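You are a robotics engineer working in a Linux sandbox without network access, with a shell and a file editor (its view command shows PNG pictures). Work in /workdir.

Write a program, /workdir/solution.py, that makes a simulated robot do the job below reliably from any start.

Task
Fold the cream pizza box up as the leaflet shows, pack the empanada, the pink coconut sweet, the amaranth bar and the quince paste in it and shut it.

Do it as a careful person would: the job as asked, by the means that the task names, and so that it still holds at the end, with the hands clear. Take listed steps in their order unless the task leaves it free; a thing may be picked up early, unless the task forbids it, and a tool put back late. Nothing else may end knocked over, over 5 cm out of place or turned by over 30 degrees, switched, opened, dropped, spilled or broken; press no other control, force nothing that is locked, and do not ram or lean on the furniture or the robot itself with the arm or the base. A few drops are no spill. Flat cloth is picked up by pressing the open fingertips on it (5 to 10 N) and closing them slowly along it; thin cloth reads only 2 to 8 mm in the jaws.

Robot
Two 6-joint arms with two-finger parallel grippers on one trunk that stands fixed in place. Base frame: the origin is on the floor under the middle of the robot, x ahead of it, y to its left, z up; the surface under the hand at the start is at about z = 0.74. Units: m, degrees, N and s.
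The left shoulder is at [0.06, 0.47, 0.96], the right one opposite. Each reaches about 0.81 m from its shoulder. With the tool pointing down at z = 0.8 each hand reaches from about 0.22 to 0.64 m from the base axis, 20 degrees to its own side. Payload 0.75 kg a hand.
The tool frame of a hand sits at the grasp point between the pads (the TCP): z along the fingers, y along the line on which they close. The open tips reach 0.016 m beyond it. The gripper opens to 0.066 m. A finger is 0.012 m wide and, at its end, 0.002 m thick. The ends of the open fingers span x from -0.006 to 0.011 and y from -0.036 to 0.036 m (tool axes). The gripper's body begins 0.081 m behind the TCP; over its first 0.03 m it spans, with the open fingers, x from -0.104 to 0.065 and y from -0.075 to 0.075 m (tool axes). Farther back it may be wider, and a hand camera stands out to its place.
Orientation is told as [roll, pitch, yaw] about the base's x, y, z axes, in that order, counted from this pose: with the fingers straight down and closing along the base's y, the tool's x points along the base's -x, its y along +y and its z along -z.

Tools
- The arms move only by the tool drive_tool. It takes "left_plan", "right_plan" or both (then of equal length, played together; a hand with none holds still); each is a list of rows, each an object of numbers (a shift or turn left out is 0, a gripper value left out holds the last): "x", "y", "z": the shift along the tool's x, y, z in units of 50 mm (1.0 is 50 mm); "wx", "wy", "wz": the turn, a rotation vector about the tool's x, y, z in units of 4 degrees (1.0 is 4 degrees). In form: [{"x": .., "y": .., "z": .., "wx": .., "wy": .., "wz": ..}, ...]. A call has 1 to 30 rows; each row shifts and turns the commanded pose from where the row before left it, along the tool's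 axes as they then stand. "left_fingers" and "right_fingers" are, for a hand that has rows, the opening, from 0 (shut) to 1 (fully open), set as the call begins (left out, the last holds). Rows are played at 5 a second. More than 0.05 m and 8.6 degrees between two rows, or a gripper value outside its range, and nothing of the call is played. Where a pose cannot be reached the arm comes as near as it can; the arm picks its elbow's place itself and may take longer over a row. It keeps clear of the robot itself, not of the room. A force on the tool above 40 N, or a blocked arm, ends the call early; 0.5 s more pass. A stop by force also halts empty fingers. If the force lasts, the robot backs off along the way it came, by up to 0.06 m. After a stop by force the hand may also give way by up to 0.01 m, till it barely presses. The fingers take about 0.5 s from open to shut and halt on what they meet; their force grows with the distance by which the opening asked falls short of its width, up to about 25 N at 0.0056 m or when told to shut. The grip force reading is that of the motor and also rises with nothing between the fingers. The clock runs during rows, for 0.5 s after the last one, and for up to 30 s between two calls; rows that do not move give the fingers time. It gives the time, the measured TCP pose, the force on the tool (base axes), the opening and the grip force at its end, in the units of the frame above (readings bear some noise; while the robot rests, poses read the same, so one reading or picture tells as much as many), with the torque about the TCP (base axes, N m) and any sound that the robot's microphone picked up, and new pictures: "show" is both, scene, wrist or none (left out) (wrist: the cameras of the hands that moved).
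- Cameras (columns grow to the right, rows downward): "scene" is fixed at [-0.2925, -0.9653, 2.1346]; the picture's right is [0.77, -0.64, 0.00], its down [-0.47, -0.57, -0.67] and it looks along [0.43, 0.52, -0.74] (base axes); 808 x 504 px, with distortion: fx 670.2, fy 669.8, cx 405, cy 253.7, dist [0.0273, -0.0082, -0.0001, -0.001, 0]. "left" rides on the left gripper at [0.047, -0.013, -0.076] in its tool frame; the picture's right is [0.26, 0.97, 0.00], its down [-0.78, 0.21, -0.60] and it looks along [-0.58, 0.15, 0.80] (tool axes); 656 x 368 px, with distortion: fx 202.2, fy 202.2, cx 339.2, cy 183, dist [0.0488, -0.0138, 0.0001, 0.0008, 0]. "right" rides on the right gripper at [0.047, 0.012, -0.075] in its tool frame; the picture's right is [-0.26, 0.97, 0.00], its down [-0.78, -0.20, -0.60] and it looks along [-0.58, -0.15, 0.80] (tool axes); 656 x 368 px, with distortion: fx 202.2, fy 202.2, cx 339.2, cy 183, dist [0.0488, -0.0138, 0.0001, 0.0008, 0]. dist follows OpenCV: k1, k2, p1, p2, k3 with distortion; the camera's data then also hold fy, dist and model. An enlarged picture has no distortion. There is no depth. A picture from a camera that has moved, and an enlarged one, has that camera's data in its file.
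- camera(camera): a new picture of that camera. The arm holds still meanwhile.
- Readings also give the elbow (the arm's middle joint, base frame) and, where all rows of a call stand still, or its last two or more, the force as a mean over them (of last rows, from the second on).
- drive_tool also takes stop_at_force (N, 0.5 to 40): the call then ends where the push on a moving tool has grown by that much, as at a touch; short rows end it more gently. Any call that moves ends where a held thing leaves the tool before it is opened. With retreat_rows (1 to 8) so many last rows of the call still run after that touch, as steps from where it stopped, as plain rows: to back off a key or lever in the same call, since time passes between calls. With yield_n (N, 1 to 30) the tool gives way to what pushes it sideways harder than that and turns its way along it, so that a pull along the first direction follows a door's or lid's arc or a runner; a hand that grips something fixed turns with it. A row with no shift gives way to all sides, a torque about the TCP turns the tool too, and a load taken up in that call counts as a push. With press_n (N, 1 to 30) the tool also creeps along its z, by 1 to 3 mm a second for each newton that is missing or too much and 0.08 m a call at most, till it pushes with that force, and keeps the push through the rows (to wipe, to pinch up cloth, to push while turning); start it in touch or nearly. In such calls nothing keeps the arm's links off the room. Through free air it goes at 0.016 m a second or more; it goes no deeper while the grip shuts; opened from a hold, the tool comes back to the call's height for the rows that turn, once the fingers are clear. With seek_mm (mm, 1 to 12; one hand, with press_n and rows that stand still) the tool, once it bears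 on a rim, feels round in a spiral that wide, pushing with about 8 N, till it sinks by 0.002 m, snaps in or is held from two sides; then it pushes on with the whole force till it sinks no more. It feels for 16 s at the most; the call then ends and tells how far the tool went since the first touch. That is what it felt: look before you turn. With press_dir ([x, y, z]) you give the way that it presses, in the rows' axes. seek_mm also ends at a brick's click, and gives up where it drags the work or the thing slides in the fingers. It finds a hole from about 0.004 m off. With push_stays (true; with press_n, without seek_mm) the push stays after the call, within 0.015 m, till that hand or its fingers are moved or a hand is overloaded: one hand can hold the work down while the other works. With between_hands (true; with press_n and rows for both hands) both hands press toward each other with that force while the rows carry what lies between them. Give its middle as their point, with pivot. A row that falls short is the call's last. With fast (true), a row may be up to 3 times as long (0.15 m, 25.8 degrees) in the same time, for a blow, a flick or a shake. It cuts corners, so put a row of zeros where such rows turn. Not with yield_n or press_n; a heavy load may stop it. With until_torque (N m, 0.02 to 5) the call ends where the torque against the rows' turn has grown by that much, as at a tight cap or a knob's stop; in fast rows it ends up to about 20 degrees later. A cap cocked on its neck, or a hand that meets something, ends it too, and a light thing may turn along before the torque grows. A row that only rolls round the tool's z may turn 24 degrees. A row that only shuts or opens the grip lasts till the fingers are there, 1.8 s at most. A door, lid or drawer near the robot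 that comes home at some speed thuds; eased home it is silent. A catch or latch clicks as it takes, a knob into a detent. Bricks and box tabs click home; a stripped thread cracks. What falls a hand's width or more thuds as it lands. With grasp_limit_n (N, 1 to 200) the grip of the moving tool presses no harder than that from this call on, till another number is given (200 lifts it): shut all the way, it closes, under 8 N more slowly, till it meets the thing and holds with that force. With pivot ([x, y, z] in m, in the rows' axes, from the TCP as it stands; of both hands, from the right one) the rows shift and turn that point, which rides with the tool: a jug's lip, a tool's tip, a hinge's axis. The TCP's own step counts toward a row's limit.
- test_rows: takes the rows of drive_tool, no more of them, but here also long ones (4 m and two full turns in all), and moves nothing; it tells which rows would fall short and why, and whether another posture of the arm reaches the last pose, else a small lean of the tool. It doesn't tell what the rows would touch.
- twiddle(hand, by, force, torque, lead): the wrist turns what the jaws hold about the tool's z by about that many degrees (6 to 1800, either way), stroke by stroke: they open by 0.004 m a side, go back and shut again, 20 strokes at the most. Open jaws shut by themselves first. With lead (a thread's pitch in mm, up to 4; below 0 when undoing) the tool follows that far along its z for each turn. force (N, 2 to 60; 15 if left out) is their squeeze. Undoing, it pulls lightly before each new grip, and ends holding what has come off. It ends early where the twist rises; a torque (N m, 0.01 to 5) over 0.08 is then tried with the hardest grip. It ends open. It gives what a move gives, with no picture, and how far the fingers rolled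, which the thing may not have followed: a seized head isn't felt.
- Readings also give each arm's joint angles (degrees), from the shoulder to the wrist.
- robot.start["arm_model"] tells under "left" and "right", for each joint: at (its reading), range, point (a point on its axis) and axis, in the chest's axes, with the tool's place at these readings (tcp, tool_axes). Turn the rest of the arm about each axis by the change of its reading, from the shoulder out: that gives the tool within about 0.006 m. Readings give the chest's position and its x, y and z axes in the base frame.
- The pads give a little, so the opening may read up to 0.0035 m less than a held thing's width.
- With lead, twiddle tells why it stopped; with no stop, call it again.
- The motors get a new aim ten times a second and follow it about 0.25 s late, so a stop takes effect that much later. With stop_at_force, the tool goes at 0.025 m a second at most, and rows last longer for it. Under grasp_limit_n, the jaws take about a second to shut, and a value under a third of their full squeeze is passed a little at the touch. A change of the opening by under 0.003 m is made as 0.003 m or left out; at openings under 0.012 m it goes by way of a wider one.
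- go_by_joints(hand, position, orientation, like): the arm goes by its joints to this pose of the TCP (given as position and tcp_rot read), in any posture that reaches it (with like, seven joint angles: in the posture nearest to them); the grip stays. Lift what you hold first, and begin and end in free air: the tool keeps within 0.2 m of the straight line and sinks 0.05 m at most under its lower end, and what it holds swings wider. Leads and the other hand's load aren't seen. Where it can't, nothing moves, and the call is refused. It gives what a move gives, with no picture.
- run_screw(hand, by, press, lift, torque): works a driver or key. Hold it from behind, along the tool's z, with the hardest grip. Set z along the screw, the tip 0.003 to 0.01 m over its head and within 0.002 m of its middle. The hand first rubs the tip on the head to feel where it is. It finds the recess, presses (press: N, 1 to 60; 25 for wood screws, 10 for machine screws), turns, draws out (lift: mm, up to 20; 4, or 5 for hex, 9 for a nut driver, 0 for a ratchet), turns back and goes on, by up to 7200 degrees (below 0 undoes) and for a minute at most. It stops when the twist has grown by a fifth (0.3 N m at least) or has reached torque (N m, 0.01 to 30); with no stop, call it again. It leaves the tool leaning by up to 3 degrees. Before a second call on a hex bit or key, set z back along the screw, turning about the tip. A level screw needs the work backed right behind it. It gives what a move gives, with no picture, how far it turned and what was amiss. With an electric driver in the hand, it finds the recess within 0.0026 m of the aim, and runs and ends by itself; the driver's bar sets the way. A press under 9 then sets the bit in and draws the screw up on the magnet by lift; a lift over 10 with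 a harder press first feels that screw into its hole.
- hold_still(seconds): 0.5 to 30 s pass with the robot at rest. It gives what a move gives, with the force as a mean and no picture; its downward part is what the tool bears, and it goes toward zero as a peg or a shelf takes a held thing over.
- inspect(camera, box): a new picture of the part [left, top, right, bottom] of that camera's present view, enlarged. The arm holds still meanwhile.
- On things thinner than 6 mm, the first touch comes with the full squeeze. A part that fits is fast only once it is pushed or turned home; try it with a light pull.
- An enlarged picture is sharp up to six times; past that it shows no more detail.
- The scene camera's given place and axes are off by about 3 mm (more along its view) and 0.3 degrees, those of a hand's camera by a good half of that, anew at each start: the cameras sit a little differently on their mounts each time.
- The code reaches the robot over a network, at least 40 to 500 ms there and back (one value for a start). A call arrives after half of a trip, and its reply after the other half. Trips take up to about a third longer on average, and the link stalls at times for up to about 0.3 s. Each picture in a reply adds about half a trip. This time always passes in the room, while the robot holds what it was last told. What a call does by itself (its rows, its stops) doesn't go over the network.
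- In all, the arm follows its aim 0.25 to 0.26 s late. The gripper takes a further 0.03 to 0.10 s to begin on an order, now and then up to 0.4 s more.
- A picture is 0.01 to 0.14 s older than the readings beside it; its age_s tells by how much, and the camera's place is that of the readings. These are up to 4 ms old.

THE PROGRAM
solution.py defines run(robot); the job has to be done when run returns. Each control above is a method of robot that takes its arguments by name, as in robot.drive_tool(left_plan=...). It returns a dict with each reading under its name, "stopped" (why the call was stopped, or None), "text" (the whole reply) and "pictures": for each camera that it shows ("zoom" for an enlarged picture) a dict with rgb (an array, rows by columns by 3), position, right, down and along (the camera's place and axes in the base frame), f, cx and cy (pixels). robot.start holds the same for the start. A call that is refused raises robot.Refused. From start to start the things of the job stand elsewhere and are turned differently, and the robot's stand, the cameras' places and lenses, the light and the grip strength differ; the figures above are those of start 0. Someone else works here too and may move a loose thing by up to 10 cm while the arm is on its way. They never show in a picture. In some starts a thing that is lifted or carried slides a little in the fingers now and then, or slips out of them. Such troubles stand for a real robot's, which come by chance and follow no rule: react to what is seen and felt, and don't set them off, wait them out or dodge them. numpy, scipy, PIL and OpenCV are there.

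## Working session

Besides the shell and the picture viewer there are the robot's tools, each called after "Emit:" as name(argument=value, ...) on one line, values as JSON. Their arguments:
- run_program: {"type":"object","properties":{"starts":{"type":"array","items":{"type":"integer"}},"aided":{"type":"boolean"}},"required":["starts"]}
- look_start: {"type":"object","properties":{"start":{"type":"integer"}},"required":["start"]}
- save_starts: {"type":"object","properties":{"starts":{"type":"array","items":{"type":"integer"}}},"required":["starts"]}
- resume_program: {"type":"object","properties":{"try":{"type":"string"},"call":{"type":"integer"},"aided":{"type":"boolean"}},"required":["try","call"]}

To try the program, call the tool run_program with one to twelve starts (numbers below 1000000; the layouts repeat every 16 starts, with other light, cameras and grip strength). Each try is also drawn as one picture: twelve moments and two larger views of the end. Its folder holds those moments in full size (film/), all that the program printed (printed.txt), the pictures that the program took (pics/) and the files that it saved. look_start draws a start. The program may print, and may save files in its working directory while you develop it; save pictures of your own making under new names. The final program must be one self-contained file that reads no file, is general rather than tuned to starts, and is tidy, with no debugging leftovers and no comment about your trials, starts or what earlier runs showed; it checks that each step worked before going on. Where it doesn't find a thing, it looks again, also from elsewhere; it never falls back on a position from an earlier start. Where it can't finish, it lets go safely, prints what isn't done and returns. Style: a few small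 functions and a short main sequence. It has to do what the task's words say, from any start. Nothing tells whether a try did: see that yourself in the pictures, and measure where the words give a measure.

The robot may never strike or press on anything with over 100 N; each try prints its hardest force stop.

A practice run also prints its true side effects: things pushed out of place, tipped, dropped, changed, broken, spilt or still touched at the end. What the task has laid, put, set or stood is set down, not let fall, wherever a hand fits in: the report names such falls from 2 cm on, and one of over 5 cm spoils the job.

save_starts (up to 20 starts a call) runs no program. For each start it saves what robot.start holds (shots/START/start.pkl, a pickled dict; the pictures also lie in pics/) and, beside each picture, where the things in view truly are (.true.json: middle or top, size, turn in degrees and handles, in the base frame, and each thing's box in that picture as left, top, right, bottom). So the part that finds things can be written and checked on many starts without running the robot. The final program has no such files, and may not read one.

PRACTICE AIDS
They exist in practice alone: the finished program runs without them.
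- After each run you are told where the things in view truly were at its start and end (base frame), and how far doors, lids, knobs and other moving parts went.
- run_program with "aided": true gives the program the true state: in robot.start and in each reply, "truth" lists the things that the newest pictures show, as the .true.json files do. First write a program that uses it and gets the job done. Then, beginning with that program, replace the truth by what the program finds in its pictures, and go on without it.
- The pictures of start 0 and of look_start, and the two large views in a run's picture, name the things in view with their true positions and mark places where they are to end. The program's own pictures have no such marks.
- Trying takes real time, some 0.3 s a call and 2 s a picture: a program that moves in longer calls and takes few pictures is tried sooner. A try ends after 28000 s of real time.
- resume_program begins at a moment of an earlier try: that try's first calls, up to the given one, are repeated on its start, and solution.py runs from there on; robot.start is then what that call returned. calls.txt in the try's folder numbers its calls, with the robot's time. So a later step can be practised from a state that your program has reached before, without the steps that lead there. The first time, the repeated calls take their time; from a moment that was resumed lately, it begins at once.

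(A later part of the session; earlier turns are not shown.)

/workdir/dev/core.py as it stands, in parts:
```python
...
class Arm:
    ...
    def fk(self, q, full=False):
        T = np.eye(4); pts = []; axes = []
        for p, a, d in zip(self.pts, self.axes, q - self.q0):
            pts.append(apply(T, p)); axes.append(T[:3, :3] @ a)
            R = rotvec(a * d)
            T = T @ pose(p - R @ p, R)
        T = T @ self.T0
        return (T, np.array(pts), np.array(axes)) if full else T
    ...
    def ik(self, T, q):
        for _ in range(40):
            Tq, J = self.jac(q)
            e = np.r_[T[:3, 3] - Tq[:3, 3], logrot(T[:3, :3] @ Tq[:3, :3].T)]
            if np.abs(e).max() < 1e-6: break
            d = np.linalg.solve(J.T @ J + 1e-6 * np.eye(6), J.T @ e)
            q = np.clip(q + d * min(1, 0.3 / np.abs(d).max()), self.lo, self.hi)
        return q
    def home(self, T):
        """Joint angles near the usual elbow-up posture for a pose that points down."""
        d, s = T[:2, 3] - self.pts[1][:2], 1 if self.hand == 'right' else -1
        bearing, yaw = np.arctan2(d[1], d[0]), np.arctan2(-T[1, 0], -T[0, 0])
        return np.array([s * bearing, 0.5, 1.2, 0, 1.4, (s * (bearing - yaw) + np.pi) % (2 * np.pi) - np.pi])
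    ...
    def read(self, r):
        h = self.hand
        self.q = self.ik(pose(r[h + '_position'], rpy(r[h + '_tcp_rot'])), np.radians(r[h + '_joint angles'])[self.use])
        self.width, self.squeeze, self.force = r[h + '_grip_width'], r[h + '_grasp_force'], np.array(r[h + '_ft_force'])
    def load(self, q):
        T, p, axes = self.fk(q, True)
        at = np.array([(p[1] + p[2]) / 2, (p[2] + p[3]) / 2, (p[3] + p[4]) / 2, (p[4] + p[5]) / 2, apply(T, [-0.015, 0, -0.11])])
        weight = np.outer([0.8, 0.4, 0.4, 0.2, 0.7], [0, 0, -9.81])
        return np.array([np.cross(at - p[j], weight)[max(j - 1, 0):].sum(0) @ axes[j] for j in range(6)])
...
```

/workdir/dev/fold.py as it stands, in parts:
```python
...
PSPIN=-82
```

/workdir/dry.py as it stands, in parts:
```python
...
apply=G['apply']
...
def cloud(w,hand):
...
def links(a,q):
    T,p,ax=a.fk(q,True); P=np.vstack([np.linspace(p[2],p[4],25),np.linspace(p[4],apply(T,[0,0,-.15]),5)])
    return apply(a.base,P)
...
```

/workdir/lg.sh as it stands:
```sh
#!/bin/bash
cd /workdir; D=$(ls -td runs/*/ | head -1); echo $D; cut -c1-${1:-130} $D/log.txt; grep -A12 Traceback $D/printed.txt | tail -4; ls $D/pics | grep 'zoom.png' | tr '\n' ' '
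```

```bash
cd /workdir && cat dev/fold.py dev/e4.py
```

```text
def hinge(B,u,v,out):
    """Frame on a crease: x outward over the flat flap, z up, origin on the table."""
    return B@pose([u*MM,v*MM,0],turn(Z,out))
def finger(H,x,z,lean,side,half,pitch=0,y=0):
    """Tool pose with the tip of one finger at (x,y,z) mm of H; half>0 outer finger, <0 inner; side=+1: tool y outward."""
    Rm=turn(Y,lean)@turn(X,pitch)@turn(Z,-90*side)@DOWN
    return H@pose(np.array([x,y,z])*MM-Rm@(TIP+[0,side*half*MM,0]),Rm)
def post(B,u,v,z,toward,lean,spin=0):
    """Tool pose with the middle between the tips at (u,v,z) mm of B, the wrist leaning to the bearing 'toward'."""
    Rm=turn(Z,toward+180)@turn(Y,-lean)@DOWN@turn(Z,spin)
    return B@pose(np.array([u,v,z+6*np.sin(np.radians(lean))])*MM-Rm@TIP,Rm)
def up(T,d): return pose(np.array([0,0,d*MM]))@T
def cs(a): return np.array([np.cos(np.radians(a)),np.sin(np.radians(a))])
def face(r,angle):
    """Point (x,z) on the outer face of a flap."""
    return r*cs(angle)+1.5*cs(angle-90)+[0,1.5]
PAD=4.7; VERB=False
def travel(rig,arm,T,height=0.86,**kw):
    """Rise, cross over and come down to T."""
    A=arm.true(arm.aim)
    path=[up(A,max(height-A[2,3],0)/MM),up(T,max(height-T[2,3],0)/MM)]
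    rig.move({arm:path[0]})
    if arm.lost: rig.jump(arm,up(path[0],10))
    qa,qb=arm.aim,arm.joints(path[1],arm.home(path[1]))
    n=int(np.ceil(max(np.degrees(np.abs(qb-qa)).max()/10,1)))
    rig.move({arm:[arm.true(qa+(qb-qa)*(i+1)/n) for i in range(n)]+[T]},step=0.03,rate=7,**kw)
def hold(rig,arm,B,u,v,force=15,w=60):
    T=post(B,u,v,3,90 if arm is rig.L else -90,25,180)
    travel(rig,arm,up(T,10),grip={arm:w*MM})
    rig.move({arm:[up(T,4),T]},step=0.003)
    rig.move({arm:T},push={arm:-Z*force})
def crimp(rig,arm,H,side,length,start,goal,wait,reach=61,most=44,N=22,S=10,pitch=0):
    """One hand folds a flap: the inner finger holds the card down, the outer one brings the flap over."""
    edge=face(length,start)
    roll0=np.interp(start,[0,6,35,55,80],[-2.4,-2,0,17,30])
    anchor=min((reach-(edge[1]-3)*np.sin(np.radians(roll0)))/np.cos(np.radians(roll0))-edge[0],45)
    A=np.array([-anchor,3.0])
    h=max((edge-A)@cs(roll0+90),0)
    def jaw(angle):
        d=face(length,angle)-A
        roll=np.degrees(np.arctan2(d[1],d[0])-np.arcsin(min(h/np.linalg.norm(d),1)))
        if angle>90+roll-PAD:
            d=face(length-h,angle)-A; roll=np.degrees(np.arctan2(d[1],d[0]))
        P=np.array([face(r,angle)-A for r in np.linspace(5,length,80)]); t=P@cs(roll+90)
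        return roll,(P@cs(roll)-t*np.tan(np.radians(PAD)))[t>=min(-0.01,t.max())].max()
    end=start
    while end<min(goal,36 if start<4 else 110 if h>length-23 else 180) and jaw(end+2)[0]<most: end+=2
    log(' crimp from %d to %d anchor %d h %d'%(start,end,anchor,h))
    at=lambda roll,w,z=0: finger(H,-anchor,3+z+2*np.sin(np.radians(max(roll,0)))+6*abs(np.sin(np.radians(pitch))),-roll,side,-w/2,pitch)
    press={arm:-Z*(N if start<15 else 19)}
    travel(rig,arm,at(roll0,66,edge[1]+10),height=0.83,grip={arm:0.066},grasp_limit_n=S)
    rig.move({arm:[at(roll0,66,10),at(roll0,66,4),at(roll0,66)]},step=0.006)
    rig.move({arm:at(roll0,66)},push=press)
    roll,w=roll0,jaw(start)[1]
    rig.move({arm:at(roll,w-2)},push=press,grip={arm:(w-np.interp(h,[4,15],[14,6]))*MM},rest=5)
    for angle in np.linspace(start,end,int(np.ceil((end-start)/18))+1)[1:]:
        roll,w=jaw(angle)
        r=rig.move({arm:at(roll,w-2)},push=press,rate=4,grip={arm:(w-np.interp(h,[4,15],[14,6]))*MM})
        if VERB or angle==end: show(rig,'  to %d roll %d w %.1f'%(angle,roll,w),arm,H)
    if wait and end>40: rig.take(rig.robot.hold_still(seconds=wait if end>=goal else 2))
    rest=max(0.6*(end-11),start)
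    for angle in np.linspace(end,rest+6,int(np.ceil((end-rest)/26))+1)[1:] if end else []:
        roll,w=jaw(angle); w=min(w,66)
        rig.move({arm:at(roll,w-1)},push={arm:-Z*8},rate=4,grip={arm:(w-1)*MM})
    if not end: w=arm.width/MM
    rig.move({arm:at(roll,w,4)},grip={arm:(w+3)*MM},rest=1)
    w=min(w+10,66)
    T=at(roll,w,5)@pose([0,0,-(h+12)*MM])
    rig.move({arm:[at(roll,w,5),T,up(T,30)]},step=0.012,grip={arm:w*MM}); show(rig,'  off')
    return 0.6*(end-11)
def sweep(rig,arm,look,side,length,start,end,wait,lean=15,pitch=20,w=45):
    """Bring a raised flap over with the pad of the outer finger, while the other hand holds the box."""
    def tip(angle):
        return face(length,angle)-np.interp(angle,[12,25,50],[9,12,8])*cs(max(angle,90-lean-PAD))
    H=look()
    at=lambda p: finger(H,*p,lean,side,w/2,pitch)
    first=tip(start); first[1]=max(first[1],2.5)
    travel(rig,arm,at(first+[9,25]),grip={arm:w*MM})
    rig.move({arm:[at(first+[8,1]),at(first)]},step=0.006); show(rig,' touch',arm,H)
    for part in np.array_split(np.arange(start+5,end-14,5),2):
        rig.move({arm:[at(tip(a)) for a in part]},step=0.01); show(rig,' swept %d'%part[-1],arm,H)
    aim=part[-1]
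    for _ in range(5):
        H=look()
        x,_,z=apply(inv(H)@arm.T,TIP+[0,side*arm.width/2,0])/MM
        short=end-np.degrees(np.arctan2(z-1.5,x)+1.5/np.hypot(x,z-1.5))
        if short<2: break
        aim=min(aim+0.8*short,end+25); rig.move({arm:at(tip(aim))},step=0.003); show(rig,' more %d short %d'%(aim,short),arm,H)
    rig.take(rig.robot.hold_still(seconds=wait)); show(rig,' held',arm,H)
    back=0.55*end-5
    rig.move({arm:[at(tip(a)) for a in np.linspace(aim,back,8)[1:]]+[at(tip(back)+[6,25])]},step=0.01); show(rig,' off',arm,H)
def turn_ear(rig,arm,B,su,sv,wall,ear,end,r=38,w=40,wait=4):
    """Sweep an ear inward with the tip of the outer finger, low down so that the side wall stays upright."""
    def at(angle,out=0,z=7):
        c,s=cs(angle)
        return post(B,su*(82.5-r*s+2*c+out-w/2),sv*(83.2+r*c+2*s+6),z,sv*90,20,180)
    splay=(r+12)*np.sin(np.radians(max(-ear,0))); out=47*np.cos(np.radians(wall))+splay+9
    travel(rig,arm,at(0,out,60),grip={arm:w*MM})
    rig.move({arm:[at(0,out,25),at(0,8+splay)]},step=0.012)
    for part in np.array_split(np.arange(0,end+1,7.5),4):
        rig.move({arm:[at(a) for a in part]},step=0.01)
    rig.take(rig.robot.hold_still(seconds=wait)); show(rig,' held',arm,B)
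    rig.move({arm:[at(a) for a in np.linspace(end,60,6)[1:]]+[at(55,0,65)]},step=0.012); show(rig,' off',arm,B)
def chain(wall,top,inner,length=48.4):
    return np.array([0,1.5])+49.1*cs(wall)+6.8*cs(wall+top)+length*cs(wall+top+inner)+1.5*cs(wall+top+inner-90)
def nudge(rig,arm,B,su,w=40):
    """Push a side wall in until its ears stand on the floor of the box."""
    at=lambda out,z: post(B,su*(83+out-w/2),-52,z,-90,20,180)
    travel(rig,arm,at(22,65),height=0.82,grip={arm:w*MM})
    rig.move({arm:[at(22,38),at(-7,38)]},step=0.008,rest=2); show(rig,' nudged',arm,B)
    rig.move({arm:[at(16,38),at(16,70)]},step=0.012); show(rig,' off')
def curl_front(rig,B,side,start,end=150,lean=12,w=40):
    """Give the front wall a first bend, then curl the inner wall back over it."""
    R=rig.R; H=hinge(B,0,-86.5,-90)
    at=lambda p,lean=lean: finger(H,*p,lean,side,w/2)
    travel(rig,R,at((114,30),33),grip={R:w*MM})
    rig.move({R:[at((110,2.5),33),at((66,2.5),33)]},step=0.008); show(rig,' under',R,H)
    rig.move({R:[at(face(66,a),33) for a in range(8,41,8)]},step=0.008,rest=5); show(rig,' bent',R,H)
    def tip(a):
        wall,top=np.interp(a,[30,70,105,130],[16,26,26,14]),np.interp(a,[25,60],[2,11])
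        return chain(wall,top,a)-15*cs(max(wall+top+a,90-lean-PAD))
    rig.move({R:[at(face(68,14),33),at(tip(start)+[4,-3])]},step=0.008); show(rig,' touch',R,H)
    for part in np.array_split(np.arange(start+5,end+1,5),6):
        rig.move({R:[at(tip(a)) for a in part]},step=0.008); show(rig,' curl %d %s'%(part[-1],tip(part[-1])),R,H)
    rig.take(rig.robot.hold_still(seconds=15)); show(rig,' held',R,H)
    rig.move({R:[at(tip(a)) for a in np.linspace(end,90,6)[1:]]+[at((75,55)),at((85,75))]},step=0.01); show(rig,' off',R,H)
def lock_front(rig,B,side,start,r0=31):
    R=rig.R; H=hinge(B,0,-86.5,-90)
    y=0; outer=lambda p,lean,w=66: finger(H,*p,lean,side,w/2,0,y)
    tip=lambda a: face(56,a)-np.interp(a,[12,25,50,80],[7,12,12,13])*cs(max(a,55))
    first=tip(start[0]); first[1]=max(first[1],2)
    travel(rig,R,outer(first+[36,40],30),grip={R:0.066},grasp_limit_n=12)
    rig.move({R:[outer(first+[16,0],30),outer(first,30)]},step=0.006); show(rig,' under',R,H)
    rig.move({R:[outer(tip(a),30) for a in np.linspace(start[0],84,18)[1:]]},step=0.008,push={R:-0.7*H[:3,0]}); show(rig,' raise',R,H)
    rig.take(rig.robot.hold_still(seconds=10)); show(rig,' held',R,H)
    rig.move({R:[outer(tip(65),30),outer(face(44,42),38)]},step=0.008); y=52
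    rig.move({R:[outer(face(44,42),38),outer(face(r0,42),40)]},step=0.008); show(rig,' lower',R,H)
    rig.move({R:[outer(face(r0,a),40) for a in (55,68,80)]},step=0.006,push={R:-1*H[:3,0]}); show(rig,' raise',R,H)
    off=np.zeros(2); O=face(r0,83)
    for lean,S in ((38,6),(32,7),(26,7),(20,8),(14,9),(8,10),(3,12),(-2,12)):
        off=np.clip(off+0.5*(O-apply(inv(H)@R.T,TIP+[0,side*R.width/2,0])[::2]/MM),-6,6)
        w=min(R.width/MM-4,42)
        r=rig.move({R:outer(O+off,lean,w)},step=0.004,rate=2,grip={R:0},grasp_limit_n=S,push={R:-Z*3},rest=2); show(rig,' pinch %d %s'%(lean,off),R,H)
        if r['stopped']: return
    for lean,z,S in ((0,24,12),(0,18,12),(0,16,200),(-4,14,200)):
        O=np.array([1.5+off[0]/2,z])
        rig.move({R:outer(O,lean,R.width/MM)},grip={R:0},rest=3,push={R:-Z*12},grasp_limit_n=S); show(rig,' shut',R,H)
def press_front(rig,B):
    L,R=rig.arms; H=hinge(B,0,-86.5,-90)
    at=lambda z: post(B,-64,-82,z-2,180,24,PSPIN)
    rig.move({L:up(L.true(L.aim),70)})
    travel(rig,L,post(B,-70,20,75,180,24,PSPIN),height=0.83,grip={L:0})
    rig.move({L:at(64)},step=0.015)
    rig.move({L:at(55)},step=0.004); show(rig,' top',L,H)
    for F in (12,20,26,31):
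        r=rig.move({L:at(52)},push={L:-Z*F},rest=2); show(rig,' press %d'%F,L,H)
        if F==12: rig.move({R:R.true(R.aim)},grip={R:0},grasp_limit_n=10,push={R:-Z*14},rest=2); show(rig,' ease',R,H)
        if r['stopped']: break
    if not DRY: log([l for l in rig.reply['text'].split('\n') if not l.startswith(('left','right','chest'))]); zoom_at(rig,apply(B,[0,-0.08,0.03]),0.08)
    rig.move({L:[at(60),post(B,-70,-40,64,180,24,PSPIN),post(B,-70,20,80,180,24,PSPIN)]},step=0.012); show(rig,' up',L,H)
    T=R.T
    rig.move({R:T},grip={R:0.04},rest=2); show(rig,' open',R,H)
    rig.move({R:up(T,80)}); show(rig,' off',R,H)
PSPIN=-82
def stage(n): log('==',n)
DONE=[0]; STOP='flap'; FSIDE=1; PITCH=12
def run(robot):
    rig,at,more=resumed(robot) if not DRY else (Rig(robot),None,{}); L,R=rig.arms
    if at is None:
        for a in rig.arms: a.offsets,a.base=map(np.array,CAL[1,a.hand])
    def box(): return (FRONT if DONE[0]>3 else HOME) if DRY else true_box(rig.reply)
    HOME=pose([0.40,0.125,0.74]); FRONT=pose([0.385,0.045,0.74])
    def s_place():
        B=box()
        rig.jump(R,pose([0.3,-0.3,0.95],DOWN)); rig.jump(L,post(B,0,40,120,90,25,180))
        if not DRY: robot.camera(camera='scene')
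        hold(rig,L,B,0,40,8)
        rig.move({L:post(HOME,0,40,3,90,25,180)},push={L:-Z*8},step=0.01,rate=2)
        rig.move({L:post(HOME,0,40,40,90,25,180)}); show(rig,'placed')
    def angle(*names): return sum(truth(rig.reply).get('cream pizza box '+n,{'now':SEEN.get(SHORT[n],0)})['now'] for n in names)
    def raise_flap(arm,names,u,v,out,side,length,rest,goal,wait=10,**k):
        a=0
        for _ in range(7):
            a2=crimp(rig,arm,hinge(box(),u,v,out),side,length,a,goal,wait,**k)
            a=a2 if DRY else angle(*names)
            if a>=rest: break
    def s_lift():
        raise_flap(L,['right side'],81.5,55,0,1,49.2,11,60,most=40)
        raise_flap(L,['left side'],-81.5,30,180,-1,49.2,11,60,most=40)
    def s_pre(): raise_flap(R,['wall top','inner wall'],0,-142.4,-90,-1,48.4,22,80,wait=0,most=38,pitch=PITCH)
    def s_sides():
        travel(rig,L,post(box(),-20,130,90,90,10)); hold(rig,R,box(),0,-65,22)
        sweep(rig,L,lambda: hinge(box(),-81.5,58,180),-1,49.2,20 if DRY else angle('left side'),139,25,lean=8,pitch=8)
        sweep(rig,L,lambda: hinge(box(),81.5,58,0),1,49.2,20 if DRY else angle('right side'),139,25,pitch=-10)
    def ear(su,n):
        lr='left' if su<0 else 'right'
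        return (78,-10) if DRY else (angle(lr+' side'),angle(lr+' '+n+' ear'))
    def s_back():
        for su in (-1,1): turn_ear(rig,L,box(),su,1,*ear(su,'back'),135)
        hold(rig,L,box(),0,42)
        travel(rig,R,post(FRONT,0,-170,100,-90,0,-90))
        rig.move({L:post(FRONT,0,42,3,90,25,180)},push={L:-Z*15},step=0.01,rate=2)
    def s_ears():
        for su in (-1,1): turn_ear(rig,R,box(),su,-1,*ear(su,'front'),135,42); nudge(rig,R,box(),su)
    def s_curl():
        hold(rig,L,box(),0,42,24,24); curl_front(rig,box(),-1,25 if DRY else angle('inner wall'))
        assert DRY or angle('inner wall')>66 and angle('front wall')>5
    def s_roll(): lock_front(rig,box(),-1,(12,75) if DRY else (angle('front wall'),angle('wall top','inner wall')))
    def s_press(): press_front(rig,box())
    def s_wings():
        travel(rig,R,pose([0.33,-0.25,0.9],DOWN))
        raise_flap(L,['right lid wing'],77.3,230,0,1,40.7,90,162,5)
        raise_flap(L,['left lid wing'],-77.3,230,180,-1,40.7,90,162,5)
    def s_flap(): raise_flap(L,['lid flap'],0,299,90,FSIDE,40.2,92,164,5)
    stages=[s_place,s_lift,s_sides,s_back,s_pre,s_ears,s_curl,s_roll,s_press,s_wings,s_flap]
    names=[s.__name__[2:] for s in stages]
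    for s,n in list(zip(stages,names))[names.index(at)+1 if at else 0:]:
        DONE[0]=names.index(n); stage(n); s()
        if not DRY: zoom_at(rig,apply(box(),[0,0,0.02]),0.13)
        mark(rig,n)
        if n==STOP and not DRY: break
```

Emit:
resume_program(try="044_start1", call=198, aided=true)

```text
start 1: the program crashed; ended at 454 s after 12 calls; force stops 0; side effects: sweet box front is still touched; sweet box roll is still touched; sweet box inner is still touched; picture: runs/047_start1/film.png
truly, at the start (base frame, m): cream pizza box middle [0.428, 0.063, 0.741], turned 1.0 degrees; empanada middle [0.444, -0.359, 0.759], turned -163.0 degrees; cream pizza box inside top [0.428, 0.065, 0.743], turned 1.0 degrees; pink coconut sweet middle [0.413, -0.279, 0.759], turned 107.0 degrees; amaranth bar middle [0.512, -0.249, 0.758], turned -167.0 degrees; quince paste middle [0.542, -0.328, 0.758], turned -159.0 degrees; cream pizza box left side middle [0.322, 0.062, 0.741], turned to 0.0 degrees (shut 90.0, open 0.0); sweets board middle [0.478, -0.303, 0.744], turned 107.0 degrees; cream pizza box left front ear middle [0.323, -0.05, 0.741], turned to -0.0 degrees (shut 90.0, open 0.0); cream pizza box front wall middle [0.429, -0.048, 0.741], turned to -0.0 degrees (shut 90.0, open 0.0); cream pizza box wall top middle [0.429, -0.076, 0.741], turned to -0.0 degrees (shut 90.0, open 0.0); cream pizza box left back ear middle [0.321, 0.173, 0.741], turned to 0.0 degrees (shut 90.0, open 0.0); cream pizza box back wall middle [0.427, 0.175, 0.741], turned to -0.0 degrees (shut 90.0, open 0.0); cream pizza box inner wall middle [0.43, -0.103, 0.741], turned to 0.0 degrees (shut 90.0, open 0.0); cream pizza box right side middle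 [0.534, 0.065, 0.741], turned to 0.0 degrees (shut 90.0, open 0.0); cream pizza box right front ear middle [0.535, -0.048, 0.741], turned to -0.0 degrees (shut 90.0, open 0.0)
truly, at the end (base frame, m): cream pizza box middle [0.391, 0.05, 0.741], turned 0.0 degrees; empanada middle [0.444, -0.359, 0.759], turned -163.0 degrees; cream pizza box inside top [0.391, 0.052, 0.743], turned 0.0 degrees; pink coconut sweet middle [0.413, -0.279, 0.759], turned 107.0 degrees; amaranth bar middle [0.512, -0.249, 0.758], turned -167.0 degrees; quince paste middle [0.542, -0.328, 0.758], turned -159.0 degrees; cream pizza box right front ear middle [0.445, -0.033, 0.767], turned to 90.0 degrees (shut 90.0, open 0.0); cream pizza box left front ear middle [0.339, -0.033, 0.767], turned to 90.0 degrees (shut 90.0, open 0.0); cream pizza box inner wall middle [0.392, -0.03, 0.767], turned to 99.8 degrees (shut 90.0, open 0.0); cream pizza box front wall middle [0.392, -0.036, 0.766], turned to 90.5 degrees (shut 90.0, open 0.0); cream pizza box wall top middle [0.392, -0.032, 0.791], turned to 80.6 degrees (shut 90.0, open 0.0); cream pizza box left side middle [0.309, 0.05, 0.766], turned to 88.9 degrees (shut 90.0, open 0.0); cream pizza box right side middle [0.473, 0.051, 0.766], turned to 88.9 degrees (shut 90.0, open 0.0); cream pizza box left back ear middle [0.333, 0.145, 0.766], turned to 63.4 degrees (shut 90.0, open 0.0); cream pizza box right back ear middle [0.448, 0.145, 0.766], turned to 66.7 degrees (shut 90.0, open 0.0); cream pizza box back wall middle [0.391, 0.162, 0.742], turned to 0.0 degrees (shut 90.0, open 0.0)
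truly, parts that move: cream pizza box left side turns from 90 (shut) to 0 (open) degrees: 0 at the start, 0 to 88.9 on the way, 88.9 at the end; cream pizza box left front ear turns from 90 (shut) to 0 (open) degrees: -0 at the start, -0 to 90 on the way, 90 at the end; cream pizza box front wall turns from 90 (shut) to 0 (open) degrees: -0 at the start, -0 to 90.6 on the way, 90.5 at the end; cream pizza box wall top turns from 90 (shut) to 0 (open) degrees: -0 at the start, -0 to 80.6 on the way, 80.6 at the end; cream pizza box left back ear turns from 90 (shut) to 0 (open) degrees: 0 at the start, 0 to 63.4 on the way, 63.4 at the end; cream pizza box back wall turns from 90 (shut) to 0 (open) degrees: -0 at the start, -0 to -0 on the way, 0 at the end; cream pizza box inner wall turns from 90 (shut) to 0 (open) degrees: 0 at the start, 0 to 121.7 on the way, 99.8 at the end; cream pizza box right side turns from 90 (shut) to 0 (open) degrees: 0 at the start, 0 to 88.9 on the way, 88.9 at the end
Traceback (most recent call last):
  File "solution.py", line 418, in run
    DONE[0]=names.index(n); stage(n); s()
                                      ~^^
  File "solution.py", line 409, in s_press
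    def s_press(): press_front(rig,box())
                   ~~~~~~~~~~~^^^^^^^^^^^
  File "solution.py", line 360, in press_front
    rig.move({L:[at(60),post(B,-70,-40,64,180,24,PSPIN),post(B,-70,20,80,180,24,PSPIN)]},step=0.012); show(rig,' up',L,H)
    ~~~~~~~~^^^^^^^^^^^^^^^^^^^^^^^^^^^^^^^^^^^^^^^^^^^^^^^^^^^^^^^^^^^^^^^^^^^^^^^^^^^^^^^^^^^^^^^^
  File "solution.py", line 148, in move
    if 'short' in r['text']: raise RuntimeError([l[:400] for l in r['text'].split('\n') if 'short' in l])
                             ^^^^^^^^^^^^^^^^^^^^^^^^^^^^^^^^^^^^^^^^^^^^^^^^^^^^^^^^^^^^^^^^^^^^^^^^^^^^
RuntimeError: ['left hand out of reach, approached as far as the arm can: row 2 (row 2: the arm would meet the other arm; short by 0.016 m and 2.0 degrees)']
```

```bash
cd /workdir && ./lg.sh 170; ls runs/047_start1 runs/047_start1/pics; cat dry.py; cat runs/047_start1/calls.txt | tail -15 | cut -c1-200
```

```text
runs/047_start1/
== press
 top tips [ -4.3 -66.3  55.8] [ -4.3 -66.3  55.8] w0.0 sq0 F[ 1 -4  5] box(391,49,741|1 t0) WT60 IW120 
 press 12 tips [ -4.3 -66.6  55.2] [ -4.3 -66.6  55.2] w0.0 sq0 F[-1 -1 15] box(391,49,741|1 t0) 
 ease tips [-6.2 55.4 21.6] [ 2.8 55.3 22.3] w9.0 sq10 F[ 6  4 16] box(391,49,741|1 t0) 
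 press 20 tips [ -4.4 -67.   54.7] [ -4.4 -67.   54.7] w0.0 sq0 F[  3 -10  22] box(391,49,741|1 t0) WT64 IW115 
 press 26 tips [ -5.  -67.2  53.8] [ -5.  -67.2  53.8] w0.0 sq0 F[ 3 -4 24] box(391,49,741|1 t0) WT72 IW108 
SOUND ['heard: click, click']
 press 31 tips [ -5.5 -67.   53. ] [ -5.5 -67.   53. ] w0.0 sq0 F[  7 -11  29] box(391,49,741|1 t0) WT80 IW101 
['time: 452.8', 'heard: click, click']
    def s_press(): press_front(rig,box())
                   ~~~~~~~~~~~^^^^^^^^^^^
  File "solution.py", line 360, in press_front
    rig.move({L:[at(60),post(B,-70,-40,64,180,24,PSPIN),post(B,-70,20,80,180,24,PSPIN)]},step=0.012); show(rig,' up',L,H)
256_zoom.png runs/047_start1:
calls.txt
film
film.png
log.txt
pics
printed.txt
solution.py

runs/047_start1/pics:
256_zoom.json
256_zoom.png
"""Offline: run the stages with arms that follow perfectly; report reach and clearances per stage."""
import sys, pickle, numpy as np, os
from scipy.spatial import cKDTree
os.chdir('/workdir/tmp'); G={}; exec(compile(open('/workdir/solution.py').read(),'solution.py','exec'),G)
G['DRY']=True; G['log']=lambda *a: None
apply=G['apply']
def block(x,y,z,s=9):
    g=np.stack(np.meshgrid(*[np.linspace(a,b,max(2,int(abs(b-a)/s)+1)) for a,b in (x,y,z)]),-1).reshape(-1,3); return g
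def cloud(w,hand):
    F=[]
    for s in (1,-1):
        for d in np.arange(0,88,6.):
            for x in np.linspace(-3-.37*d,9+.25*d,4):
                for y in (w/2+.08*min(d,60),w/2+min(2+.42*d,26)): F.append([x,s*y,16-d])
    c=-13 if hand=='left' else 12
    Bd=np.vstack([block((-18,18),(-76,76),(-72,-97)),block((-28,28),(-30,30),(-97,-165)),block((25,66),(c-22,c+22),(-72,-112)),block((-105,-68),(-22,22),(-95,-135)),block((-68,-28),(-15,15),(-115,-135))])
    return np.array(F)/1000,Bd/1000
def links(a,q):
    T,p,ax=a.fk(q,True); P=np.vstack([np.linspace(p[2],p[4],25),np.linspace(p[4],apply(T,[0,0,-.15]),5)])
    return apply(a.base,P)
class Stub:
    def __init__(s,start): s.start=start
    def __getattr__(s,n): return lambda **k: k
LIM={'low':45,'-xmax':-590,'platf':20,'limit':4,'j5':20,'apart':30,'walls':12}
stats={}; cur=['']
def note(k,v,x=''):
    d=stats.setdefault(cur[0],{})
    if v<d.get(k,(9e9,))[0]:
        f=sys._getframe(); st=[]
        while f:
            if f.f_code.co_filename=='solution.py' and f.f_code.co_name not in('move','run','take'): st.append(f'{f.f_code.co_name}:{f.f_lineno}')
            f=f.f_back
        d[k]=(v,'<'.join(st[:2])+x)
def check(rig,qs):
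    C=[]
    for a,q in zip(rig.arms,qs):
        T=a.true(q); F,B=cloud(a.width*1000,a.hand); C.append((apply(T,np.vstack([F,B])),links(a,q)))
        Bw=apply(T,B); note(a.hand[0]+' low',(Bw[:,2].min()-.74)*1000); note(a.hand[0]+' -xmax',-(C[-1][0][:,0]-np.maximum(C[-1][0][:,2]-.74,0)*.3).max()*1000)
        note(a.hand[0]+' platf',np.hypot(np.maximum(Bw[:,0]-.185,0),np.maximum(Bw[:,2]-.84,0)).min()*1000)
        m=np.degrees(np.minimum(q-a.lo,a.hi-q)); note(a.hand[0]+' limit',m.min(),' q%s'%np.degrees(q).astype(int)); note(a.hand[0]+' j5',abs(np.degrees(q[4])))
        if 'WALLS' in G and G['WALLS'] is not None: note(a.hand[0]+' walls',cKDTree(G['WALLS']).query(Bw)[0].min()*1000)
    for n,i,j,m in (('hh',0,0,0),('lh',1,0,.035),('hl',0,1,.035),('ll',1,1,.07)):
        d,k=cKDTree(C[0][i]).query(C[1][j]); b=d.argmin(); note(n+' apart',(d[b]-m)*1000,' L%s R%s'%tuple(np.round(apply(G['inv'](a.true(q)),P)*1000).astype(int) for a,q,P in zip(rig.arms,qs,(C[0][i][k[b]],C[1][j][b]))))
Rig=G['Rig']; Arm=G['Arm']
row0=Arm.row
def row(self,q,push=None):
    self.__dict__.setdefault('todo',[]).append(q); return row0(self,q,push)
Arm.row=row
def take(self,r):
    for a in self.arms:
        if a.hand+'_fingers' in r: a.width=max(r[a.hand+'_fingers']*.066,getattr(a,'floor',0))
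    n=max(len(a.__dict__.setdefault('todo',[])) for a in self.arms)
    for i in range(max(n,1)): check(self,[a.todo[min(i,len(a.todo)-1)] if a.todo else a.aim for a in self.arms])
    for a in self.arms: a.todo=[]; a.q=a.aim
    return dict(text='',stopped=None)
Rig.take=take
def stage(name): cur[0]=name
G['stage']=stage
G['DRYBOX']=G['pose']([float(sys.argv[1]),float(sys.argv[2]),.74]) if len(sys.argv)>2 else G['pose']([.40,.07,.74])
try: G['run'](Stub(pickle.load(open('/workdir/shots/1/start.pkl','rb'))))
finally:
    for k,d in stats.items(): print(k.ljust(10),'; '.join(f'{n}={v:.0f} {w}' for n,(v,w) in d.items() if v<LIM[n.split()[-1]]))
196 437.2 s drive_tool
197 437.3 s inspect
198 438.6 s hold_still
199 439.9 s drive_tool
200 440.8 s drive_tool
201 443.1 s drive_tool
202 445.2 s drive_tool
203 446.5 s drive_tool
204 447.7 s drive_tool
205 449.0 s drive_tool
206 450.3 s drive_tool
207 451.6 s drive_tool
208 452.8 s drive_tool
209 453.0 s inspect
210 454.2 s drive_tool
```

View /workdir/runs/047_start1/film.png

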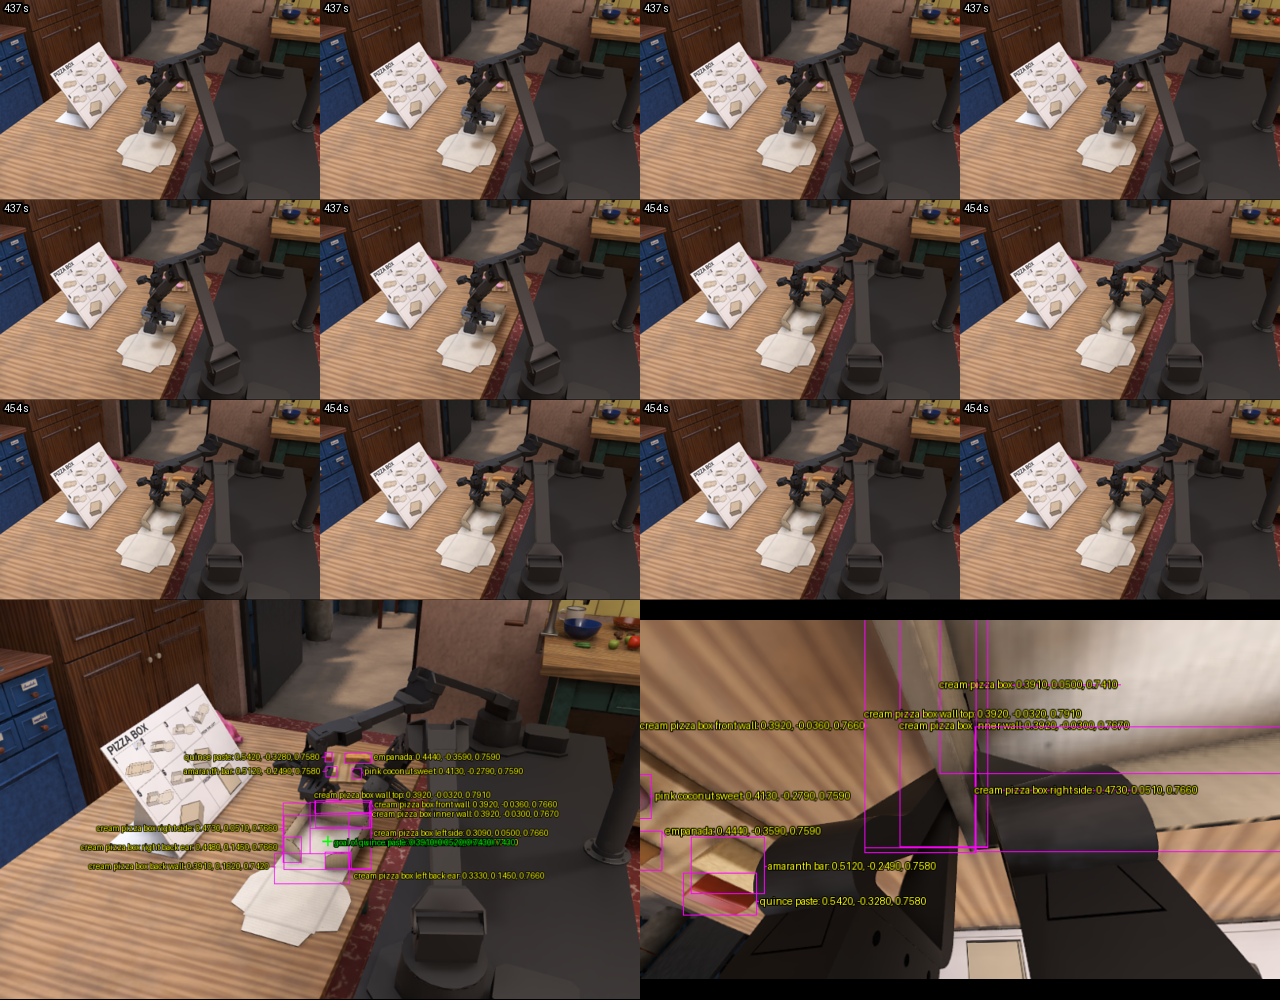

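```bash
cd /workdir && sed -i "s/'apart':30/'apart':50/" dry.py && python3 dry.py 2>&1 | tail -12 | cut -c1-420
```

```text
place      
lift       
sides      l platf=14 sweep:279<s_sides:393; hh apart=34 sweep:288<s_sides:393 L[-105   22  -95] R[  66  -10 -112]
back       
pre        r low=40 crimp:258<raise_flap:384; hh apart=47 crimp:258<raise_flap:384 L[ 66   9 -92] R[ -28   30 -165]; hl apart=44 crimp:258<raise_flap:384 L[  66    9 -112] R[   8    3 -194]
ears       
curl       
roll       hh apart=27 lock_front:347<s_roll:408 L[ 66 -35 -72] R[ 18  76 -85]
press      hh apart=29 press_front:356<s_press:409 L[  0 -76 -72] R[  66  -10 -112]; hl apart=36 press_front:353<s_press:409 L[ 18 -76 -97] R[  54  -51 -218]
wings      l low=28 crimp:258<raise_flap:384; l j5=17 crimp:258<raise_flap:384
flap       l low=28 crimp:258<raise_flap:384
```

View /workdir/runs/047_start1/pics/256_zoom.png

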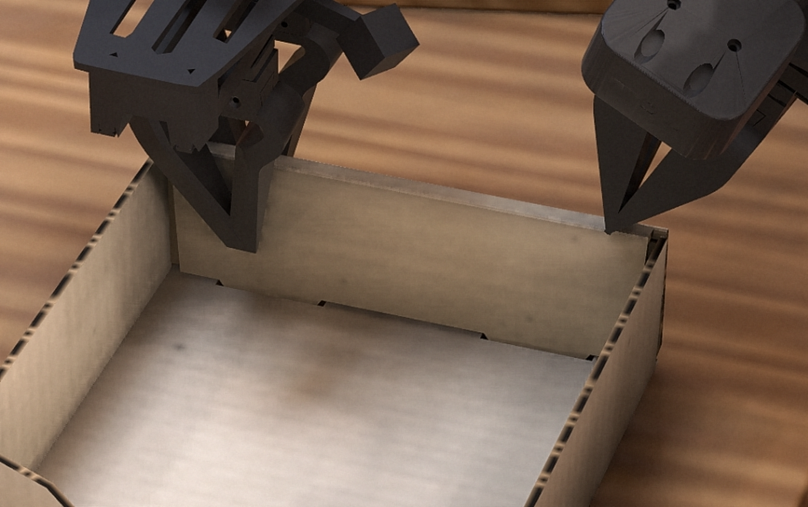

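```bash
cd /workdir && cat > tmp/srch.py <<'E'
import sys, pickle, numpy as np, os, itertools
from scipy.spatial import cKDTree
os.chdir('/workdir/tmp'); src=open('/workdir/dry.py').read().split('class Stub')[0]; exec(src)
start=pickle.load(open('/workdir/shots/1/start.pkl','rb'))
L,R=[G['Arm'](None,h,start) for h in ('left','right')]
pose,post,finger,hinge=[G[k] for k in ('pose','post','finger','hinge')]
B=pose([.388,.047,.74]); H=hinge(B,0,-86.5,-90)
def body(a,T,w):
    q=a.ik(T,a.home(T)); 
    if G['gap'](a.fk(q),T)[0]>1e-3: return None
    F,Bd=cloud(w,a.hand); return np.vstack([apply(T,np.vstack([F,Bd]))]),links(a,q),q,apply(T,Bd)
res=[]
for pit,y in ((0,52),(-6,50)):
  r=body(R,finger(H,1.5,16,0,-1,4,pit,y),9)
  print(pit,np.degrees(r[2]))
  tr=cKDTree(r[0]); tl=cKDTree(r[1])
  for toward,lean,spin in itertools.product((90,110,130,150,170,180),(24,30,36),range(-180,180,15)):
    l=body(L,post(B,-68,-82,52,toward,lean,spin),0)
    if l is None: continue
    d=min(tr.query(l[0])[0].min(),tl.query(l[0])[0].min()-.035,tr.query(l[1])[0].min()-.035,tl.query(l[1])[0].min()-.07)*1000
    Bw=l[3]; pl=np.hypot(np.maximum(Bw[:,0]-.185,0),np.maximum(Bw[:,2]-.84,0)).min()*1000; low=(Bw[:,2].min()-.79)*1000
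    m=np.degrees(np.minimum(l[2]-L.lo,L.hi-l[2])).min()
    if pl>15 and low>12 and m>8: res.append((round(d),pit,toward,lean,spin,round(pl),round(low),np.degrees(l[2]).astype(int)))
for r in sorted(res,key=lambda r:-r[0])[:25]: print(r)
E
python3 tmp/srch.py
```

```text
0 [48.5 60.4 46.   0.  73.6 48.4]
-6 [47.  65.6 35.8  4.5 82.7 46.2]
(67, -6, 170, 36, -30, 22, 42, array([ 74,  43,  79, -44,  48, 121]))
(66, -6, 180, 36, -45, 19, 39, array([ 74,  47,  72, -42,  57, 142]))
(66, -6, 180, 36, -30, 24, 42, array([ 74,  47,  72, -42,  57, 127]))
(65, -6, 150, 36, 105, 16, 30, array([ 71,  38,  90, -47,  31, -26]))
(65, -6, 170, 36, -60, 16, 34, array([ 74,  43,  80, -44,  48, 152]))
(65, -6, 170, 36, -45, 27, 39, array([ 74,  43,  79, -44,  48, 137]))
(65, -6, 180, 36, -15, 20, 40, array([ 74,  47,  72, -42,  57, 112]))
(62, -6, 150, 36, -60, 34, 34, array([ 70,  38,  90, -47,  31, 137]))
(62, -6, 170, 36, -15, 20, 40, array([ 74,  43,  79, -44,  48, 106]))
(61, -6, 150, 36, -75, 26, 31, array([ 70,  38,  90, -47,  31, 153]))
(61, -6, 180, 30, -45, 31, 49, array([ 72,  46,  70, -34,  57, 135]))
(61, -6, 180, 30, -30, 35, 52, array([ 72,  47,  70, -34,  58, 120]))
(60, -6, 150, 36, -45, 28, 39, array([ 70,  38,  90, -47,  31, 122]))
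(60, -6, 150, 36, -30, 27, 42, array([ 70,  38,  90, -47,  31, 107]))
(60, -6, 170, 30, -45, 38, 49, array([ 72,  43,  76, -35,  50, 127]))
(60, -6, 170, 30, -30, 33, 52, array([ 72,  43,  76, -35,  50, 112]))
(59, 0, 170, 36, -30, 22, 42, array([ 74,  43,  79, -44,  48, 121]))
(59, -6, 170, 30, 120, 15, 43, array([ 72,  44,  75, -35,  50, -36]))
(58, 0, 180, 36, -45, 19, 39, array([ 74,  47,  72, -42,  57, 142]))
(58, 0, 180, 36, -30, 24, 42, array([ 74,  47,  72, -42,  57, 127]))
(57, 0, 150, 36, -45, 28, 39, array([ 70,  38,  90, -47,  31, 122]))
(57, 0, 170, 36, -60, 16, 34, array([ 74,  43,  80, -44,  48, 152]))
(57, 0, 170, 36, -45, 27, 39, array([ 74,  43,  79, -44,  48, 137]))
(57, -6, 150, 36, -15, 22, 40, array([ 70,  38,  90, -47,  31,  92]))
(56, 0, 150, 36, 105, 16, 30, array([ 71,  38,  90, -47,  31, -26]))
```

```bash
cd /workdir && python3 - <<'E'
s=open('dev/fold.py').read()
s=s.replace("post(B,-64,-82,z-2,180,24,PSPIN)","post(B,-66,-82,z-2,*PRESS)").replace("180,24,PSPIN","*PRESS").replace("PSPIN=-82","PRESS=(155,34,-80)")
open('dev/fold.py','w').write(s)
E
./mk.sh core.py aid.py cal.py fold.py e4.py && python3 dry.py 2>&1 | tail -4 | cut -c1-420
```

```text
15:04:29
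roll       hh apart=27 lock_front:347<s_roll:408 L[ 66 -35 -72] R[ 18  76 -85]
press      l platf=18 press_front:356<s_press:409; hh apart=29 press_front:351<s_press:409 L[ 66 -35 -72] R[ 18  76 -97]
wings      l low=28 crimp:258<raise_flap:384; l j5=17 crimp:258<raise_flap:384
flap       l low=28 crimp:258<raise_flap:384
```

Emit:
resume_program(try="044_start1", call=198, aided=true)

```text
start 1: the program ran to its end; ended at 882 s after 295 calls; force stops 0; side effects: none; picture: runs/048_start1/film.png
truly, at the start (base frame, m): cream pizza box middle [0.428, 0.063, 0.741], turned 1.0 degrees; empanada middle [0.444, -0.359, 0.759], turned -163.0 degrees; cream pizza box inside top [0.428, 0.065, 0.743], turned 1.0 degrees; pink coconut sweet middle [0.413, -0.279, 0.759], turned 107.0 degrees; amaranth bar middle [0.512, -0.249, 0.758], turned -167.0 degrees; quince paste middle [0.542, -0.328, 0.758], turned -159.0 degrees; cream pizza box left side middle [0.322, 0.062, 0.741], turned to 0.0 degrees (shut 90.0, open 0.0); sweets board middle [0.478, -0.303, 0.744], turned 107.0 degrees; cream pizza box left front ear middle [0.323, -0.05, 0.741], turned to -0.0 degrees (shut 90.0, open 0.0); cream pizza box front wall middle [0.429, -0.048, 0.741], turned to -0.0 degrees (shut 90.0, open 0.0); cream pizza box wall top middle [0.429, -0.076, 0.741], turned to -0.0 degrees (shut 90.0, open 0.0); cream pizza box left back ear middle [0.321, 0.173, 0.741], turned to 0.0 degrees (shut 90.0, open 0.0); cream pizza box back wall middle [0.427, 0.175, 0.741], turned to -0.0 degrees (shut 90.0, open 0.0); cream pizza box inner wall middle [0.43, -0.103, 0.741], turned to 0.0 degrees (shut 90.0, open 0.0); cream pizza box right side middle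 [0.534, 0.065, 0.741], turned to 0.0 degrees (shut 90.0, open 0.0); cream pizza box right front ear middle [0.535, -0.048, 0.741], turned to -0.0 degrees (shut 90.0, open 0.0)
truly, at the end (base frame, m): cream pizza box middle [0.386, -0.049, 0.742], turned 0.0 degrees; empanada middle [0.444, -0.359, 0.759], turned -163.0 degrees; cream pizza box inside top [0.386, -0.047, 0.743], turned 0.0 degrees; pink coconut sweet middle [0.413, -0.279, 0.759], turned 107.0 degrees; amaranth bar middle [0.512, -0.249, 0.758], turned -167.0 degrees; quince paste middle [0.542, -0.328, 0.758], turned -159.0 degrees; cream pizza box lid flap middle [0.387, 0.257, 0.76], turned to 70.3 degrees (shut 90.0, open 0.0); cream pizza box lid middle [0.386, 0.169, 0.741], turned to 0.0 degrees (shut 90.0, open 0.0); cream pizza box right lid wing middle [0.47, 0.172, 0.759], turned to 68.6 degrees (shut 90.0, open 0.0); cream pizza box left lid wing middle [0.304, 0.172, 0.76], turned to 72.2 degrees (shut 90.0, open 0.0); cream pizza box wall top middle [0.386, -0.166, 0.783], turned to 36.6 degrees (shut 90.0, open 0.0); cream pizza box inner wall middle [0.386, -0.142, 0.791], turned to 81.1 degrees (shut 90.0, open 0.0); cream pizza box left front ear middle [0.332, -0.134, 0.768], turned to 84.6 degrees (shut 90.0, open 0.0); cream pizza box front wall middle [0.386, -0.151, 0.761], turned to 51.1 degrees (shut 90.0, open 0.0); cream pizza box back wall middle [0.386, 0.063, 0.742], turned to -0.0 degrees (shut 90.0, open 0.0); cream pizza box right back ear middle [0.444, 0.045, 0.767], turned to 66.8 degrees (shut 90.0, open 0.0)
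truly, parts that move: cream pizza box left side turns from 90 (shut) to 0 (open) degrees: 0 at the start, 0 to 88.7 on the way, 87.3 at the end; cream pizza box left front ear turns from 90 (shut) to 0 (open) degrees: -0 at the start, -0 to 90 on the way, 84.6 at the end; cream pizza box front wall turns from 90 (shut) to 0 (open) degrees: -0 at the start, -0 to 90.6 on the way, 51.1 at the end; cream pizza box wall top turns from 90 (shut) to 0 (open) degrees: -0 at the start, -0 to 77 on the way, 36.6 at the end; cream pizza box left back ear turns from 90 (shut) to 0 (open) degrees: 0 at the start, 0 to 63.4 on the way, 62.2 at the end; cream pizza box back wall turns from 90 (shut) to 0 (open) degrees: -0 at the start, -0.1 to 1.4 on the way, -0 at the end; cream pizza box inner wall turns from 90 (shut) to 0 (open) degrees: 0 at the start, 0 to 121.7 on the way, 81.1 at the end; cream pizza box right side turns from 90 (shut) to 0 (open) degrees: 0 at the start, 0 to 88.7 on the way, 87.1 at the end
```

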